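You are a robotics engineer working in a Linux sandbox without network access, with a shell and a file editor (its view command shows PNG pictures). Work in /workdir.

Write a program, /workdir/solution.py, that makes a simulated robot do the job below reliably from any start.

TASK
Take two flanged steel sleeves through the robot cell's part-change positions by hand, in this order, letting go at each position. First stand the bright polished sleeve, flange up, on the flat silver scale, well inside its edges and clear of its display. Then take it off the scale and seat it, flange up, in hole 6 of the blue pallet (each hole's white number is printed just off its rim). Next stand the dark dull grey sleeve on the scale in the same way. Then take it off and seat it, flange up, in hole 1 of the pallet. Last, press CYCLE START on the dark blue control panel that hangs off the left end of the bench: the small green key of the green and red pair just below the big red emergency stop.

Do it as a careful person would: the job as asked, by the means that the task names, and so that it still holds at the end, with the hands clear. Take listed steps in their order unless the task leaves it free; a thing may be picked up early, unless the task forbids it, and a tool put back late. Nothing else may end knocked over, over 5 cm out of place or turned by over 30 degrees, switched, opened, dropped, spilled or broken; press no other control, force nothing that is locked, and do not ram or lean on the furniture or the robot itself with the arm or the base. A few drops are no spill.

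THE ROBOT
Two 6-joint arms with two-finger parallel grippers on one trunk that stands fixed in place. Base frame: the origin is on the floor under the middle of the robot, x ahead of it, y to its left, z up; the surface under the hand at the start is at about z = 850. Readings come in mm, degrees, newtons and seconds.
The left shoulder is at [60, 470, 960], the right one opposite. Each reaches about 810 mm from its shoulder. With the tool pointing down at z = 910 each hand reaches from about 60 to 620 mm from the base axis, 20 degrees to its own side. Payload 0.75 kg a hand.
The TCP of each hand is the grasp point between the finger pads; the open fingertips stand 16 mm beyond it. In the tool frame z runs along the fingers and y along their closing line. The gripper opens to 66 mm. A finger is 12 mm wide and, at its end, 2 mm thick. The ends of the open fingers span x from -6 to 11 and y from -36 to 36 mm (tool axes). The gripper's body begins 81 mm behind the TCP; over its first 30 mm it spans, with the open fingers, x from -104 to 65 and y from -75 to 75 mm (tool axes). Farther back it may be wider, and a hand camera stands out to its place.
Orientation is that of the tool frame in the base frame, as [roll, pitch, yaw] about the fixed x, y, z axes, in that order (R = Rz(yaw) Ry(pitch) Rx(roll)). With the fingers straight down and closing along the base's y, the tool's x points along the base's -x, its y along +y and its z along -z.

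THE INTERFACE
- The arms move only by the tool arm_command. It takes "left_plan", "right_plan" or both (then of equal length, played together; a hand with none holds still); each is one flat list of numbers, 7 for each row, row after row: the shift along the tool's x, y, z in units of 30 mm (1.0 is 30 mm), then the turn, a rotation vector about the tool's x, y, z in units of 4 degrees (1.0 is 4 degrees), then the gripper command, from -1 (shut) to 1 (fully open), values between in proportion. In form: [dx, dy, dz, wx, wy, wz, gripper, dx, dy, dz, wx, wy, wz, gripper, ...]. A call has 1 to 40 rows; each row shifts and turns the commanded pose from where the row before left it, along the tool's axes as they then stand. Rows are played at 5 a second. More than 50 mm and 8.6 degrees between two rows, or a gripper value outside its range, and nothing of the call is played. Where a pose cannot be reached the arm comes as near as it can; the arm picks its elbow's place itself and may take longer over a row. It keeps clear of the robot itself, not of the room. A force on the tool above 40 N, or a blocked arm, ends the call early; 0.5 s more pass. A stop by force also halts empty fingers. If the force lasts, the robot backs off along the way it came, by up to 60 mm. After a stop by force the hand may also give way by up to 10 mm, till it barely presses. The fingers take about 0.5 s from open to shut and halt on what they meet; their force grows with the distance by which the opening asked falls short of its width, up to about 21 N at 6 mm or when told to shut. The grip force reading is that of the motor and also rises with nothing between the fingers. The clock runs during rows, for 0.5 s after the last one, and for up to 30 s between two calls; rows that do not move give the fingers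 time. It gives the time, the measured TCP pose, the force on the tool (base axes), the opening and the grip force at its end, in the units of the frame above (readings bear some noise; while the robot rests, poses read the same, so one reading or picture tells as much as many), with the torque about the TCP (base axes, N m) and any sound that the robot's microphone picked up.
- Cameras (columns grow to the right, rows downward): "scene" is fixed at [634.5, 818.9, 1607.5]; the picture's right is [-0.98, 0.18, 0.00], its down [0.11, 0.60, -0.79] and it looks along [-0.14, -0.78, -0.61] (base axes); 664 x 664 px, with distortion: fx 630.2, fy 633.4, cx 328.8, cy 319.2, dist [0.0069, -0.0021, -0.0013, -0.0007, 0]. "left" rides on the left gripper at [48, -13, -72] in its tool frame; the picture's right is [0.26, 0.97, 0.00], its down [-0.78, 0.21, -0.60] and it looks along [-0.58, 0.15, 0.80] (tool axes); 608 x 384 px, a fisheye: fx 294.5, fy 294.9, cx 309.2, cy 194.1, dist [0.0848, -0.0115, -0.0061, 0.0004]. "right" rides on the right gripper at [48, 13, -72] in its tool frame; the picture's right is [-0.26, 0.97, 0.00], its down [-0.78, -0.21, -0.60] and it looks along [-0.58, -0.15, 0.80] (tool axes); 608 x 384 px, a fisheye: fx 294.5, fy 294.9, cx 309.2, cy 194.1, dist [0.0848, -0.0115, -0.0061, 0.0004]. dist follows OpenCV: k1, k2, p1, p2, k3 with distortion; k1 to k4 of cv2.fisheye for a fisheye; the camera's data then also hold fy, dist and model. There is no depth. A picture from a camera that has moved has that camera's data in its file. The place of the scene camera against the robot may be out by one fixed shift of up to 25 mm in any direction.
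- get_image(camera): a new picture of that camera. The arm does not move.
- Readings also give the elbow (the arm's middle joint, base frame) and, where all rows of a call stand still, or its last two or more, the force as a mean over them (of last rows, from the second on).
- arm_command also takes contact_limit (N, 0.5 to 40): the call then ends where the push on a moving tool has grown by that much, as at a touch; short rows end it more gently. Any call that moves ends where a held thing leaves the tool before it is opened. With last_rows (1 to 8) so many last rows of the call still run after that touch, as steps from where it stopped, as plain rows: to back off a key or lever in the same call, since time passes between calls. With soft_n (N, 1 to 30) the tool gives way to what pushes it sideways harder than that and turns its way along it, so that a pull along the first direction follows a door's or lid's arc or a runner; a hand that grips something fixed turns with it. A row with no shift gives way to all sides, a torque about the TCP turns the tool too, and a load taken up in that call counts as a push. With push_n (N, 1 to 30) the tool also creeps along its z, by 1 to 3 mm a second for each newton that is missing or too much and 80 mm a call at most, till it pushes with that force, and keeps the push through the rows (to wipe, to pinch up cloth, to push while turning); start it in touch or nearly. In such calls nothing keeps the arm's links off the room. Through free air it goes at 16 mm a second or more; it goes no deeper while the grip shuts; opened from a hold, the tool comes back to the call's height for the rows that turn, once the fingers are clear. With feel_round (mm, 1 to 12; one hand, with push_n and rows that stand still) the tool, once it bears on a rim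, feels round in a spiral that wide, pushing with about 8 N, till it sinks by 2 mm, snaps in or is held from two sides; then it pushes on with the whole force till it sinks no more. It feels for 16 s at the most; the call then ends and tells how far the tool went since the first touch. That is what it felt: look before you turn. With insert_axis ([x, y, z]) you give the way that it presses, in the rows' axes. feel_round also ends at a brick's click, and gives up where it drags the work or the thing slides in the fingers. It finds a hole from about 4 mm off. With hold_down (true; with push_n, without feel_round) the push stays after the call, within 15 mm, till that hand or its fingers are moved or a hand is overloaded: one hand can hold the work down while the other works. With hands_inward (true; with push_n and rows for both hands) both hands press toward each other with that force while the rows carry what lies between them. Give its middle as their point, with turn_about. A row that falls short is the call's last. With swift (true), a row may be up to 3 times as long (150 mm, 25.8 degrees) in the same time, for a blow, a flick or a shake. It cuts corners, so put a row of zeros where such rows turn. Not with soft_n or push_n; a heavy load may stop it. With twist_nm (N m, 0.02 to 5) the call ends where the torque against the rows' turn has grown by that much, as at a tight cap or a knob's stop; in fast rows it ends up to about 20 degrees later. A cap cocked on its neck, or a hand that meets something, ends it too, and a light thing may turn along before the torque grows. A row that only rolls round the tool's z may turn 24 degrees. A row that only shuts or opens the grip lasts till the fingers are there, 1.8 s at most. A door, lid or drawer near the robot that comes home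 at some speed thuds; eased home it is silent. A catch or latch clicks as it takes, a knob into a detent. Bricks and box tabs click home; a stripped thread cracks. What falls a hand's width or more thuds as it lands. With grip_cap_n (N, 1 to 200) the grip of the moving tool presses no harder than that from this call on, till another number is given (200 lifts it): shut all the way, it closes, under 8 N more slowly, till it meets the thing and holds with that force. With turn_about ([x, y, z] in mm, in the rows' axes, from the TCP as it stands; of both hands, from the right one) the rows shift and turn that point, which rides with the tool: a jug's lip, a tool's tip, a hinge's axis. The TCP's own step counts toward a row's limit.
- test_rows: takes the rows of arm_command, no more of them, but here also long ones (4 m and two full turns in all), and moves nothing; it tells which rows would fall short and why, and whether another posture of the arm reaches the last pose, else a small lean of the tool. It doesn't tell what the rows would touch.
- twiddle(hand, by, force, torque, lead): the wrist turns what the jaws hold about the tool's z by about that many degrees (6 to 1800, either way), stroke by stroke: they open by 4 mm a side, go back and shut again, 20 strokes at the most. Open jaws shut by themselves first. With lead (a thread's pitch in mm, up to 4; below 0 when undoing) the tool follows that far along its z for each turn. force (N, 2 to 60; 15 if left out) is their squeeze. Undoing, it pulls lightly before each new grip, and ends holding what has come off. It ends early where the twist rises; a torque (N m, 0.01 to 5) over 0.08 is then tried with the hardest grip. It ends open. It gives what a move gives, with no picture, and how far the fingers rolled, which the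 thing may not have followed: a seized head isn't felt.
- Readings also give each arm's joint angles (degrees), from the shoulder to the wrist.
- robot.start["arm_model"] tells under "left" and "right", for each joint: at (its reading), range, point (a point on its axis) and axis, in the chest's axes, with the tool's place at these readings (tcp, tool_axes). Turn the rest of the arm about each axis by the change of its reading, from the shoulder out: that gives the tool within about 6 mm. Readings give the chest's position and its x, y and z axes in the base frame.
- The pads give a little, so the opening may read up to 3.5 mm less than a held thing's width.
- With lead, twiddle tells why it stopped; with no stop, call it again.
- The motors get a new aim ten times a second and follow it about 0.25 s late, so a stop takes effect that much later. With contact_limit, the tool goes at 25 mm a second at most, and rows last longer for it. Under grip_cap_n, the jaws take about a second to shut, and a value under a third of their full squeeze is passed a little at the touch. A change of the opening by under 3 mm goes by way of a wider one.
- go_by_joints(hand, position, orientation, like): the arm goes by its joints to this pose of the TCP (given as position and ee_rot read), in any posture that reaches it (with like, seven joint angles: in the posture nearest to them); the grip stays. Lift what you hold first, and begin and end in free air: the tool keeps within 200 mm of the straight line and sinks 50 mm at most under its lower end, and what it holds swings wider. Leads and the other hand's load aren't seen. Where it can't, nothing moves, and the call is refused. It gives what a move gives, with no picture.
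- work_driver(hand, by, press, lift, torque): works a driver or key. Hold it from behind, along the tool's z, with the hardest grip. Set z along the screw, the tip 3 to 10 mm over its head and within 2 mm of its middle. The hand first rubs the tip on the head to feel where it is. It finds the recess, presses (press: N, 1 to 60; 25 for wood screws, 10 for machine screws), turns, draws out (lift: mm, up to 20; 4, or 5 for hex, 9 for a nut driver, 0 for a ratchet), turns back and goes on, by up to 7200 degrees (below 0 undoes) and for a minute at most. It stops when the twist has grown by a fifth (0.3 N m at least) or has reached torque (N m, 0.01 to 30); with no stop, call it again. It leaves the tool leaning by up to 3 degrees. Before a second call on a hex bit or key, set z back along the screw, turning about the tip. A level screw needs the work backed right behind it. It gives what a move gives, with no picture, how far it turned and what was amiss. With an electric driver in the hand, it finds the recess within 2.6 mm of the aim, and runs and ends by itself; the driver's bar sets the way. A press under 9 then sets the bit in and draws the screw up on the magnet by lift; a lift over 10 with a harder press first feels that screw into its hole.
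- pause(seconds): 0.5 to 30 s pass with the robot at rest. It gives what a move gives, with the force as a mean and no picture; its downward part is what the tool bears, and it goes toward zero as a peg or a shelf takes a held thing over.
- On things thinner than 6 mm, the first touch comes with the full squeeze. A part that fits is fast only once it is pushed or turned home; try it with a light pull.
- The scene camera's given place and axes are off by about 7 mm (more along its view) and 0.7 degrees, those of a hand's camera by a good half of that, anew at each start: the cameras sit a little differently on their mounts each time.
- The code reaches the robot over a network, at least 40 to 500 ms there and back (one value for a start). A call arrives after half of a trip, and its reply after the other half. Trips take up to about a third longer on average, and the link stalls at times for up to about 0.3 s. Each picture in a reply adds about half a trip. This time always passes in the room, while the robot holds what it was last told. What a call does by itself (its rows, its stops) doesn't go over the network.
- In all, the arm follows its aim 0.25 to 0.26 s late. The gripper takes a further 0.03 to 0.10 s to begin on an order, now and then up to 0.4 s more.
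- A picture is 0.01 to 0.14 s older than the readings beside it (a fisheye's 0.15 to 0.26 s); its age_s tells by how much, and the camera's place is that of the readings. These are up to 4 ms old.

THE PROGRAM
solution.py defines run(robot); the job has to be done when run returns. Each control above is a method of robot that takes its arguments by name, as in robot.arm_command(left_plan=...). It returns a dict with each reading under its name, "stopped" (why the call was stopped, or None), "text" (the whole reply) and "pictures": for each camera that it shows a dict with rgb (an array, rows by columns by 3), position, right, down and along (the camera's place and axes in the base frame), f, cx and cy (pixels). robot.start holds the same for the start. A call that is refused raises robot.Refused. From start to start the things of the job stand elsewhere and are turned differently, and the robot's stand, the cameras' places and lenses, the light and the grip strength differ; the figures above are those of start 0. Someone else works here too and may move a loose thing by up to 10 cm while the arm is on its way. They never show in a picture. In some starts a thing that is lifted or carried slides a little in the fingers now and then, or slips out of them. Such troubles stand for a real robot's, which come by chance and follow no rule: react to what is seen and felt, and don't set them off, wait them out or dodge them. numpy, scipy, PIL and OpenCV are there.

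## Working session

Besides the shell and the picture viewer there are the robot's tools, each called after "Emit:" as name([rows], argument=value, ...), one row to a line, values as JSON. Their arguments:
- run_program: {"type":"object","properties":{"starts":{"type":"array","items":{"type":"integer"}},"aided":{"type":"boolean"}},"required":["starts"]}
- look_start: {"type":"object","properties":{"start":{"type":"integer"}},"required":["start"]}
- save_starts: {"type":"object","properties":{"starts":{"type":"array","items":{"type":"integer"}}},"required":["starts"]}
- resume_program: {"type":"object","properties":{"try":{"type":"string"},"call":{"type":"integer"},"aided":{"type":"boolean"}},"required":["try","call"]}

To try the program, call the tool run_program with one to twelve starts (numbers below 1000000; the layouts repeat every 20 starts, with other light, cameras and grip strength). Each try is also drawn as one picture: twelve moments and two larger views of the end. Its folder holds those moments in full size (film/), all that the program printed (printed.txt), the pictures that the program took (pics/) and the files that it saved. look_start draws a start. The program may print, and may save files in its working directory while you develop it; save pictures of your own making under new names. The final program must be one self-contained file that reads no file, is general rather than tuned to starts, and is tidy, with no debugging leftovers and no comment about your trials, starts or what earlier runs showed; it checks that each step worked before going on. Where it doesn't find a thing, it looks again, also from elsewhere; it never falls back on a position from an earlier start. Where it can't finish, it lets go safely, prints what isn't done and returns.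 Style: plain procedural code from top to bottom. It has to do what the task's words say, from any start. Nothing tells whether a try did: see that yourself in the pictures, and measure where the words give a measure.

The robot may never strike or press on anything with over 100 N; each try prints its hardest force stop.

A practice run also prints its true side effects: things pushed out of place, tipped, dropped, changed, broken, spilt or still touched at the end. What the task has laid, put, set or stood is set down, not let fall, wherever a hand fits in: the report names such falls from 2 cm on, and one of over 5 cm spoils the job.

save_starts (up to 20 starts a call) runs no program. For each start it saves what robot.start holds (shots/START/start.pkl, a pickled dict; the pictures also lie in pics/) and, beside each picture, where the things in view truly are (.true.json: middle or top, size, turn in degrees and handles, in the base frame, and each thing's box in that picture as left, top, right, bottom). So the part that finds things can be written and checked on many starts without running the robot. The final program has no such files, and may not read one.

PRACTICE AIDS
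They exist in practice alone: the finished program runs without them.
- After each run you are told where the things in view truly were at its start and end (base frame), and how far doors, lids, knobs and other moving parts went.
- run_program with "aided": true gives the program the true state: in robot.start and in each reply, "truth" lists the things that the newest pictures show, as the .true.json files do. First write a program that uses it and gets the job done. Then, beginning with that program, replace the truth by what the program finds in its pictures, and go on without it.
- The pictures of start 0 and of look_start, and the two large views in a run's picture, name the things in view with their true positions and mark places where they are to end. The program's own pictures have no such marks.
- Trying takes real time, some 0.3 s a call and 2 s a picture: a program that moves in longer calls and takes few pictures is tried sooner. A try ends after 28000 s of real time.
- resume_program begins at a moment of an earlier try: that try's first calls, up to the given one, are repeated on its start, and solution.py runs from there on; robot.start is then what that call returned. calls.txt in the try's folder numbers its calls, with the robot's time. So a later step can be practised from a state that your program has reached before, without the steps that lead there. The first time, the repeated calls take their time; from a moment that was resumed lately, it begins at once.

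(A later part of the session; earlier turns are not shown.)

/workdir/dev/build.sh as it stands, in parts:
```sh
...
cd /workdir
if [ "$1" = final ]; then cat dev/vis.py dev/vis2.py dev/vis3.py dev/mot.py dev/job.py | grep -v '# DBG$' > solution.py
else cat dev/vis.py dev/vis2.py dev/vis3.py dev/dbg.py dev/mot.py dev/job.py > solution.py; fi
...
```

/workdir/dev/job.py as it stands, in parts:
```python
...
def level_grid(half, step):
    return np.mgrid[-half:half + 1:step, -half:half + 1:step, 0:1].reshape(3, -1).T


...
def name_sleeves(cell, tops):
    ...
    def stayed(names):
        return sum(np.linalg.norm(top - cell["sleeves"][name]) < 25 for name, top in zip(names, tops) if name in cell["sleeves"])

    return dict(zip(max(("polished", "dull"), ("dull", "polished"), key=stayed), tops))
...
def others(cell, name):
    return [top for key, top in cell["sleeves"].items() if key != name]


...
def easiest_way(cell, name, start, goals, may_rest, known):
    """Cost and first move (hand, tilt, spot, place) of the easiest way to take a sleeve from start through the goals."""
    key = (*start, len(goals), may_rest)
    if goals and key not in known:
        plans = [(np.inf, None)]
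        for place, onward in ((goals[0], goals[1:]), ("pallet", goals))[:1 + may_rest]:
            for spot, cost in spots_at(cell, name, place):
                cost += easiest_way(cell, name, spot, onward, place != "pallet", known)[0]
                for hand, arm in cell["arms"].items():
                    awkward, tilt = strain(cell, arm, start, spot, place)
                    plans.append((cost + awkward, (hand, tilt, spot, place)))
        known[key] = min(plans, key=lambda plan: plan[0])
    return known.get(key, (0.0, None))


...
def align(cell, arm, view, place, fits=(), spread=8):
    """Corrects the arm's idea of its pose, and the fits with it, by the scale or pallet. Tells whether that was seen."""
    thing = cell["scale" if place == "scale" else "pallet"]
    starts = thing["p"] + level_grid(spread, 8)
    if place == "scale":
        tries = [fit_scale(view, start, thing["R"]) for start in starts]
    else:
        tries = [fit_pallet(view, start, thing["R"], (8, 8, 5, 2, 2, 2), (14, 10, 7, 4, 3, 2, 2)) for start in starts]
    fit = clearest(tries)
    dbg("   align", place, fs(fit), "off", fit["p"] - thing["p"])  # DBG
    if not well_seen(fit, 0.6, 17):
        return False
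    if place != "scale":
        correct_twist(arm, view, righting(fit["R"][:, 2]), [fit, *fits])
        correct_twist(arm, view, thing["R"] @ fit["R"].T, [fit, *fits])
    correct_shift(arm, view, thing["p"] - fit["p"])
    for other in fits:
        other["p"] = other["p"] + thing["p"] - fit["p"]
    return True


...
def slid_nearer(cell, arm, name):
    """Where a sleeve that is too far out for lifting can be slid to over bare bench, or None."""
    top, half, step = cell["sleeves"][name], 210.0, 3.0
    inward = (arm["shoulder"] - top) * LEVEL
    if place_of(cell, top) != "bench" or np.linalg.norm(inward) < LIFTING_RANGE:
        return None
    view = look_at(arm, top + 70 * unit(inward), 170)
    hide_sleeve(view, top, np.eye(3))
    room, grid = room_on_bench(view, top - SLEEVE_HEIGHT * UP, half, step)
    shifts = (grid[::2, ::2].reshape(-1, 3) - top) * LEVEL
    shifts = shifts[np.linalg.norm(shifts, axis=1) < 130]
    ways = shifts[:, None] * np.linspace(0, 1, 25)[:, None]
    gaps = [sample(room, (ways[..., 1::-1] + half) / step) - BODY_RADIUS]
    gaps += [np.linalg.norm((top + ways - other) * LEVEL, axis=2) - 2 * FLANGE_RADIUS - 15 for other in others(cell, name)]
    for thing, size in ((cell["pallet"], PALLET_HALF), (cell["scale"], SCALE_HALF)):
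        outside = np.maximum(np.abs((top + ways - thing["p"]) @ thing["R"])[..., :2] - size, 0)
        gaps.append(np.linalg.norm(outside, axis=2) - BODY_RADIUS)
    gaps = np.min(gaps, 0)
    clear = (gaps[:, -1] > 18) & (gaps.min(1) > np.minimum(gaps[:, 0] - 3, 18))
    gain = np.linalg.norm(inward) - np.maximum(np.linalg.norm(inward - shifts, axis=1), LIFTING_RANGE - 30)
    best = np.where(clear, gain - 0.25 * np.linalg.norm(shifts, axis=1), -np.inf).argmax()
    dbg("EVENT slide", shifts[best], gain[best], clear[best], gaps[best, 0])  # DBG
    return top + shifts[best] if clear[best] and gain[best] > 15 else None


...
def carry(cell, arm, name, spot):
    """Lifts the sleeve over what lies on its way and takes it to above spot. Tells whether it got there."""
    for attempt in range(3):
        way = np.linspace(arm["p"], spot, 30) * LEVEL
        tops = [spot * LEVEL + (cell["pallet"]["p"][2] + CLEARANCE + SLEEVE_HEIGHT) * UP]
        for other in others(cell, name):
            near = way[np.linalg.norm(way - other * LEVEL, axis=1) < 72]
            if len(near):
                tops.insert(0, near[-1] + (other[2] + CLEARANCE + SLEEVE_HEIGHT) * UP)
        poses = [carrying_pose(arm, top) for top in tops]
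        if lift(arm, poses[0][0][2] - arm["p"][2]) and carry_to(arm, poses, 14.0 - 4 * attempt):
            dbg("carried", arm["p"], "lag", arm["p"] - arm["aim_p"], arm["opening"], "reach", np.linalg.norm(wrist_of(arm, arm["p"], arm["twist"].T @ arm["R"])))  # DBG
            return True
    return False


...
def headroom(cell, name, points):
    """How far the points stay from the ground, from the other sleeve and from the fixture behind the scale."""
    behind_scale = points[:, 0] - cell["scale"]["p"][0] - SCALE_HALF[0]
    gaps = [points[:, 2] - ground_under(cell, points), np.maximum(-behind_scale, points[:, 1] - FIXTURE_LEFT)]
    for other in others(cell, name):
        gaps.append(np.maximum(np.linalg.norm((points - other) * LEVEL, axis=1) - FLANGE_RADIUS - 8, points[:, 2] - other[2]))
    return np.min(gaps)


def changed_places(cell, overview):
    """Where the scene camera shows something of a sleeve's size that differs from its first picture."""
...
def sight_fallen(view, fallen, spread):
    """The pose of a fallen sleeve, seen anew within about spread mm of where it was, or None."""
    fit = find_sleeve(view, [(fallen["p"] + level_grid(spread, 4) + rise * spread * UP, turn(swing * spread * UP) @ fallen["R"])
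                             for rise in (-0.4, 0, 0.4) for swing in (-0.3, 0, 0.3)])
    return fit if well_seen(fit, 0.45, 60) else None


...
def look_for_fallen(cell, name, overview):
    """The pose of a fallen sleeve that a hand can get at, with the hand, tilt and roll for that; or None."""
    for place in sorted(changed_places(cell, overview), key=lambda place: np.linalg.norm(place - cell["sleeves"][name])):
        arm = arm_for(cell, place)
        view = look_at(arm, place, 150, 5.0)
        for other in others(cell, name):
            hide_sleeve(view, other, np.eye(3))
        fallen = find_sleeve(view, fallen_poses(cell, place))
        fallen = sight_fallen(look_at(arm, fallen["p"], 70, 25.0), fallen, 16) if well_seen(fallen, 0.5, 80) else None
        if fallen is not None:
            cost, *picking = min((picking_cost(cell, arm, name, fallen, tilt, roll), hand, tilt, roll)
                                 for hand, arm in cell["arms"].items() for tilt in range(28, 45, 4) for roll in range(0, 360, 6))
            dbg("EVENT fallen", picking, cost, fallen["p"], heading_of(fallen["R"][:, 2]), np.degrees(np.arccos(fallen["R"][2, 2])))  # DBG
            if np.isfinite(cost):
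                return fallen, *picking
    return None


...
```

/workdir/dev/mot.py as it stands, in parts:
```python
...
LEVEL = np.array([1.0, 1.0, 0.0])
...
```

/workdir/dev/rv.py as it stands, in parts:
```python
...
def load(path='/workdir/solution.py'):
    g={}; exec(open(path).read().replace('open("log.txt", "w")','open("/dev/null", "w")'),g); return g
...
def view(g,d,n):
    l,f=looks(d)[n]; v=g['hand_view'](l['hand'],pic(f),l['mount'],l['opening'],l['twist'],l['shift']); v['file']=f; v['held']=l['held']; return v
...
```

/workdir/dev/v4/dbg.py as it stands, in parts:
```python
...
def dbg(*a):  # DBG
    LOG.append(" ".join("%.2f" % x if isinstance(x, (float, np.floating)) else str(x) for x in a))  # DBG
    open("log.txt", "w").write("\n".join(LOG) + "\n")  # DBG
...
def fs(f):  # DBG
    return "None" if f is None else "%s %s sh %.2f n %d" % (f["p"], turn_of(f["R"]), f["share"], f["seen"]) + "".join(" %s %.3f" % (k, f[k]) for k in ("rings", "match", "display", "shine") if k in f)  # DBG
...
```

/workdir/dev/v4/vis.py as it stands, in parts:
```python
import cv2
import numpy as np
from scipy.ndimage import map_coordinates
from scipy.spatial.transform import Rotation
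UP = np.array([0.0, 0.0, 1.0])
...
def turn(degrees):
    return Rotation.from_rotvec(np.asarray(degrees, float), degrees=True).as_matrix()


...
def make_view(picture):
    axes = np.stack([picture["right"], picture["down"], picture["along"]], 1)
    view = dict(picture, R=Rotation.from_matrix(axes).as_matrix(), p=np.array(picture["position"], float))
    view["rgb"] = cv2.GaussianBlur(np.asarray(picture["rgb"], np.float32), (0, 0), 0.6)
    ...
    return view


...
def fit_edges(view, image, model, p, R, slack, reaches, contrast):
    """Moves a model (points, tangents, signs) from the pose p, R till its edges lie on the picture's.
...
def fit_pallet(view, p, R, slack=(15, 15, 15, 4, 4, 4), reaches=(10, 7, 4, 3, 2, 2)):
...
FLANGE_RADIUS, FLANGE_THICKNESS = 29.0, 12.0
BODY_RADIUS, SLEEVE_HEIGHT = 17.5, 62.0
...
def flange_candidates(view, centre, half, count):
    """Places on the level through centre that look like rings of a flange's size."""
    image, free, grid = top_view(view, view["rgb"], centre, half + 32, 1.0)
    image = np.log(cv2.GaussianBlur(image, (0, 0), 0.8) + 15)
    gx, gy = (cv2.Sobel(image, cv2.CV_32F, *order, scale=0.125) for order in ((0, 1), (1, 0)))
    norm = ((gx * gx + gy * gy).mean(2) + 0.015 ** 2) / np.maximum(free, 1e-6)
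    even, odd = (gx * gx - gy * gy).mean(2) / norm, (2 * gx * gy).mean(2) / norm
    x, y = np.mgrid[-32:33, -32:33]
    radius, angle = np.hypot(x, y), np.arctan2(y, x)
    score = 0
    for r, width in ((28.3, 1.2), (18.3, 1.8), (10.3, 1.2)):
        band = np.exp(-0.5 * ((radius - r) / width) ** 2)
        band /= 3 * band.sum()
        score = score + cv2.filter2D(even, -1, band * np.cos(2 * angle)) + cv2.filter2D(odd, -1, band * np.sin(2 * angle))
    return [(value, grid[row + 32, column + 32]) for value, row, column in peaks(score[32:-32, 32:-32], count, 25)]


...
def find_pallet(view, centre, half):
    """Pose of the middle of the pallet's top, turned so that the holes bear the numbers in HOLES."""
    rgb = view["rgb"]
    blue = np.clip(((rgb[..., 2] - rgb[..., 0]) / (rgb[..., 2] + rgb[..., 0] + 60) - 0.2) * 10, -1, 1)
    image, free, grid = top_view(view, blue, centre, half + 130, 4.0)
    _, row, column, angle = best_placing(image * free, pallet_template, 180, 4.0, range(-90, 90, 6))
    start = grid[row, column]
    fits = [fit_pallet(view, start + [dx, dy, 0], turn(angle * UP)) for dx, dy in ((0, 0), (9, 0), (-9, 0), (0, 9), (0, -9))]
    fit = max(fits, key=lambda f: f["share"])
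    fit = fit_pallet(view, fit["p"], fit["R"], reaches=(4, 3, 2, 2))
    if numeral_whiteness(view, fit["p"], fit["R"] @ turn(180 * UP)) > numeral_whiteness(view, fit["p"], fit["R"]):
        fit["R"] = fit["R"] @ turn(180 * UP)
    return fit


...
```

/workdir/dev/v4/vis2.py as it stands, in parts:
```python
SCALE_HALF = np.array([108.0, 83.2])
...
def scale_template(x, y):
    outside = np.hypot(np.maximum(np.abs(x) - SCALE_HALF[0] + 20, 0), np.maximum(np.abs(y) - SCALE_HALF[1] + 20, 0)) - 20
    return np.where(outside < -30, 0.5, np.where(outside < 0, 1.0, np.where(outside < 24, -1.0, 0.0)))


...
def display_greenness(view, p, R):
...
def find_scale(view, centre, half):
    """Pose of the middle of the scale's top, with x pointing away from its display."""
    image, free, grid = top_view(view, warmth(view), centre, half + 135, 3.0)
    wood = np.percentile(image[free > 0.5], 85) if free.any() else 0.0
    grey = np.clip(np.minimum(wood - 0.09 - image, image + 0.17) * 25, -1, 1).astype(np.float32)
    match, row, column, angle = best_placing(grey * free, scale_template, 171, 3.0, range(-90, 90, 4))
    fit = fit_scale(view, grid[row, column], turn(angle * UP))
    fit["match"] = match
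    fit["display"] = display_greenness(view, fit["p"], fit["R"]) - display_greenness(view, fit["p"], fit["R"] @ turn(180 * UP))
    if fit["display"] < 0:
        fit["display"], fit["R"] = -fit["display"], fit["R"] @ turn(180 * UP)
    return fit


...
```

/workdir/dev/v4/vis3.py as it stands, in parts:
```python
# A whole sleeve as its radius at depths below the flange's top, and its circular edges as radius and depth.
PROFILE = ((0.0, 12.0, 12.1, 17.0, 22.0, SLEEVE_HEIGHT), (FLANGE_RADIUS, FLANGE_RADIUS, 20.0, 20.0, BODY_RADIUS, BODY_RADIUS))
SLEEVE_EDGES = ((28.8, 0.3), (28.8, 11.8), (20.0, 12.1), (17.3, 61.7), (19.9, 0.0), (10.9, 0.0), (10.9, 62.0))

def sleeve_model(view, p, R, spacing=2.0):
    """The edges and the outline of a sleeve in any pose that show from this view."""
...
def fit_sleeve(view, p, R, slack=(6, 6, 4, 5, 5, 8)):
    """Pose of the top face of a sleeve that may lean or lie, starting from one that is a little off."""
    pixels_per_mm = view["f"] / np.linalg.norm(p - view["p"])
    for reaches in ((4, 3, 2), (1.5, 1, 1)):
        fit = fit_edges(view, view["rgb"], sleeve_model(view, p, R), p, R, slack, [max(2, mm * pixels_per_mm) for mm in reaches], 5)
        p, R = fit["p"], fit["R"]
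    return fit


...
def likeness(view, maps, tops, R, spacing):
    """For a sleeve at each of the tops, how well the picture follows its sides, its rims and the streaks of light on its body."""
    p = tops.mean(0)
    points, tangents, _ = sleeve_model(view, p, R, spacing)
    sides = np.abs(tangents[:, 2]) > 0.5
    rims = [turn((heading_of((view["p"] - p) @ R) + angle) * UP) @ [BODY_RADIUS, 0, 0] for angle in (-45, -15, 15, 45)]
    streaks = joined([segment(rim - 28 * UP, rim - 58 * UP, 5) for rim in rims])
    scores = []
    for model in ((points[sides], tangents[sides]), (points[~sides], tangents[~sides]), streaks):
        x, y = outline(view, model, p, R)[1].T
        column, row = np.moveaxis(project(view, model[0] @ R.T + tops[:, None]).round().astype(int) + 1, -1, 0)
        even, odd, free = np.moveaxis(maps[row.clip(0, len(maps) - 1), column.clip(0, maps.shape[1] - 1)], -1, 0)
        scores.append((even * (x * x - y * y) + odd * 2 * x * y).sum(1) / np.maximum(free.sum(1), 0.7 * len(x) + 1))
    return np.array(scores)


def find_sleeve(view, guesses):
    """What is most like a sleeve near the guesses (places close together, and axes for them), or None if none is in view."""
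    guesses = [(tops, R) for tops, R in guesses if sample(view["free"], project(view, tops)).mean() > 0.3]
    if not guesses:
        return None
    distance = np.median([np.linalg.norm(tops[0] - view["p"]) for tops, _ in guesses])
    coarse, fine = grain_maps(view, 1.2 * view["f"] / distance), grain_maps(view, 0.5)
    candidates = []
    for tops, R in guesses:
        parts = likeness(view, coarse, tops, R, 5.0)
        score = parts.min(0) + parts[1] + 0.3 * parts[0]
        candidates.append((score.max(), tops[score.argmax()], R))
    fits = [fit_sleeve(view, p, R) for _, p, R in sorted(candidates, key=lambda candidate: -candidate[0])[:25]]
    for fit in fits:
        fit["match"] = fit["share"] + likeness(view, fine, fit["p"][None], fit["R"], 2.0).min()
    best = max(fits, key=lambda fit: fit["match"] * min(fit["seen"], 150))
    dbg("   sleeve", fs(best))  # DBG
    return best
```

```bash
cd /workdir; python3 - <<'E'
def sub(path, pairs):
    s=open(path).read()
    for a,b in pairs:
        assert s.count(a)==1,(path,a,s.count(a))
        s=s.replace(a,b)
    open(path,'w').write(s)
import glob
src={p:open(p).read() for p in ['dev/vis.py','dev/vis2.py','dev/vis3.py','dev/mot.py','dev/job.py']}
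pairs=[
('''import cv2
import numpy as np
from scipy.nd''','''"""Takes two flanged sleeves over the scale into their holes in the pallet, then presses CYCLE START.

The file runs from geometry and edge fitting, through finding each thing and moving an arm, to the steps of the job.
Lengths are in mm and angles in degrees. A pose is a place p and axes R; a sleeve's place is the middle of its top.
"""
import cv2
import numpy as np
from scipy.nd'''),
('''        score = score + cv2.filter2D(even, -1, band * np.cos(2 * angle)) + cv2.filter2D(odd, -1, band * np.sin(2 * angle))
''','''        score += cv2.filter2D(even, -1, band * np.cos(2 * angle)) + cv2.filter2D(odd, -1, band * np.sin(2 * angle))
'''),
('''    fits = [fit_pallet(view, start + [dx, dy, 0], turn(angle * UP)) for dx, dy in ((0, 0), (9, 0), (-9, 0), (0, 9), (0, -9))]
''','''    fits = [fit_pallet(view, start + [dx, dy, 0], turn(angle * UP))
            for dx, dy in ((0, 0), (9, 0), (-9, 0), (0, 9), (0, -9))]
'''),
('''    outside = np.hypot(np.maximum(np.abs(x) - SCALE_HALF[0] + 20, 0), np.maximum(np.abs(y) - SCALE_HALF[1] + 20, 0)) - 20
''','''    outside = np.linalg.norm(np.maximum(np.abs(np.stack([x, y], -1)) - SCALE_HALF + 20, 0), axis=-1) - 20
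'''),
('''    fit["display"] = display_greenness(view, fit["p"], fit["R"]) - display_greenness(view, fit["p"], fit["R"] @ turn(180 * UP))
    if fit["display"] < 0:
        fit["display"], fit["R"] = -fit["display"], fit["R"] @ turn(180 * UP)
''','''    reversed_R = fit["R"] @ turn(180 * UP)
    fit["display"] = display_greenness(view, fit["p"], fit["R"]) - display_greenness(view, fit["p"], reversed_R)
    if fit["display"] < 0:
        fit["display"], fit["R"] = -fit["display"], reversed_R
'''),
('''PROFILE = ((0.0, 12.0, 12.1, 17.0, 22.0, SLEEVE_HEIGHT), (FLANGE_RADIUS,''','''PROFILE = ((0.0, 12.0, 12.1, 17.0, 22.0, SLEEVE_HEIGHT),
           (FLANGE_RADIUS,'''),
('''    for reaches in ((4, 3, 2), (1.5, 1, 1)):
        fit = fit_edges(view, view["rgb"], sleeve_model(view, p, R), p, R, slack, [max(2, mm * pixels_per_mm) for mm in reaches], 5)
''','''    for distances in ((4, 3, 2), (1.5, 1, 1)):
        reaches = [max(2, mm * pixels_per_mm) for mm in distances]
        fit = fit_edges(view, view["rgb"], sleeve_model(view, p, R), p, R, slack, reaches, 5)
'''),
('''"""For a sleeve at each of the tops, how well the picture follows its sides, its rims and the streaks of light on its body."""''',
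 '''"""For a sleeve at each of the tops, how well the picture follows its sides, its rims and its streaks of light."""'''),
('''"""What is most like a sleeve near the guesses (places close together, and axes for them), or None if none is in view."""''',
 '''"""What is most like a sleeve near the guesses (groups of tops, each with axes), or None if none is in view."""'''),
('''    best = max(fits, key=lambda fit: fit["match"] * min(fit["seen"], 150))
    dbg("   sleeve", fs(best))  # DBG
    return best
''','''    dbg("   sleeve", fs(max(fits, key=lambda fit: fit["match"] * min(fit["seen"], 150))))  # DBG
    return max(fits, key=lambda fit: fit["match"] * min(fit["seen"], 150))
'''),
('''        return sum(np.linalg.norm(top - cell["sleeves"][name]) < 25 for name, top in zip(names, tops) if name in cell["sleeves"])
''','''        known = cell["sleeves"]
        return sum(np.linalg.norm(top - known[name]) < 25 for name, top in zip(names, tops) if name in known)
'''),
('''"""Cost and first move (hand, tilt, spot, place) of the easiest way to take a sleeve from start through the goals."""''',
 '''"""Cost and first move (hand, tilt, spot, place) of a sleeve's easiest way from start through the goals."""'''),
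('''"""Corrects the arm's idea of its pose, and the fits with it, by the scale or pallet. Tells whether that was seen."""''',
 '''"""Corrects the arm's idea of its pose, and the fits, by the scale or pallet. Tells whether that was seen."""'''),
('''    gaps += [np.linalg.norm((top + ways - other) * LEVEL, axis=2) - 2 * FLANGE_RADIUS - 15 for other in others(cell, name)]
''','''    for other in others(cell, name):
        gaps.append(np.linalg.norm((top + ways - other) * LEVEL, axis=2) - 2 * FLANGE_RADIUS - 15)
'''),
('''        gaps.append(np.maximum(np.linalg.norm((points - other) * LEVEL, axis=1) - FLANGE_RADIUS - 8, points[:, 2] - other[2]))
''','''        beside = np.linalg.norm((points - other) * LEVEL, axis=1) - FLANGE_RADIUS - 8
        gaps.append(np.maximum(beside, points[:, 2] - other[2]))
'''),
('''    fit = find_sleeve(view, [(fallen["p"] + level_grid(spread, 4) + rise * spread * UP, turn(swing * spread * UP) @ fallen["R"])
''','''    tops = fallen["p"] + level_grid(spread, 4)
    fit = find_sleeve(view, [(tops + rise * spread * UP, turn(swing * spread * UP) @ fallen["R"])
'''),
('''    for place in sorted(changed_places(cell, overview), key=lambda place: np.linalg.norm(place - cell["sleeves"][name])):
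''','''    last_known = cell["sleeves"][name]
    for place in sorted(changed_places(cell, overview), key=lambda place: np.linalg.norm(place - last_known)):
'''),
('''                                 for hand, arm in cell["arms"].items() for tilt in range(28, 45, 4) for roll in range(0, 360, 6))
''','''                                 for hand, arm in cell["arms"].items()
                                 for tilt in range(28, 45, 4) for roll in range(0, 360, 6))
'''),
]
for a,b in pairs:
    hits=[p for p in src if a in src[p]]
    assert len(hits)==1 and src[hits[0]].count(a)==1,(a,hits)
    src[hits[0]]=src[hits[0]].replace(a,b)
for p,s in src.items(): open(p,'w').write(s)
E
sh dev/build.sh final; awk 'length>120{print FNR": "length}' solution.py; grep -n -i "dbg\|open(\|pickle\|truth\|start [0-9]\|trial\|run 0" solution.py; python3 -m pyflakes solution.py 2>&1 | head; python3 - <<'E'
import re
s=open('/workdir/solution.py').read()
print(len(s.split('\n')), 'triple blank:', len(re.findall(r'\n\n\n\n',s)), 'def w/o 2 blanks:', [m for m in re.findall(r'[^\n]\n\n?def \w+',s) if not m.startswith('\n')][:5])
# compare with v4 on saved starts
import pickle,sys,numpy as np,importlib.util
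sys.path.insert(0,'/workdir')
import solution as N
old={}; exec(''.join(l for f in ('vis','vis2','vis3','mot','job') for l in open(f'/workdir/dev/v4/{f}.py') if not l.rstrip().endswith('# DBG')),old)
for i in (0,7,13):
    st=pickle.load(open(f'/workdir/shots/{i}/start.pkl','rb')); v=N.make_view(st['pictures']['scene'])
    c=np.array([370,-150,868.])
    a,b=N.find_scale(v,c,130),old['find_scale'](v,c,130)
    fa,fb=N.flange_candidates(v,np.array([420,0,912.]),330,4),old['flange_candidates'](v,np.array([420,0,912.]),330,4)
    print(np.abs(a['p']-b['p']).max(),a['display']-b['display'],max(abs(x[0]-y[0]) for x,y in zip(fa,fb)))
E
mkdir -p dev/v5 && cp dev/{vis,vis2,vis3,dbg,mot,job}.py solution.py dev/v5/
```

```text
python3.13: No module named pyflakes
1599 triple blank: 0 def w/o 2 blanks: []
0.0 0.0 1.1920929e-07
0.0 0.0 2.9802322e-08
0.0 0.0 2.9802322e-08
```

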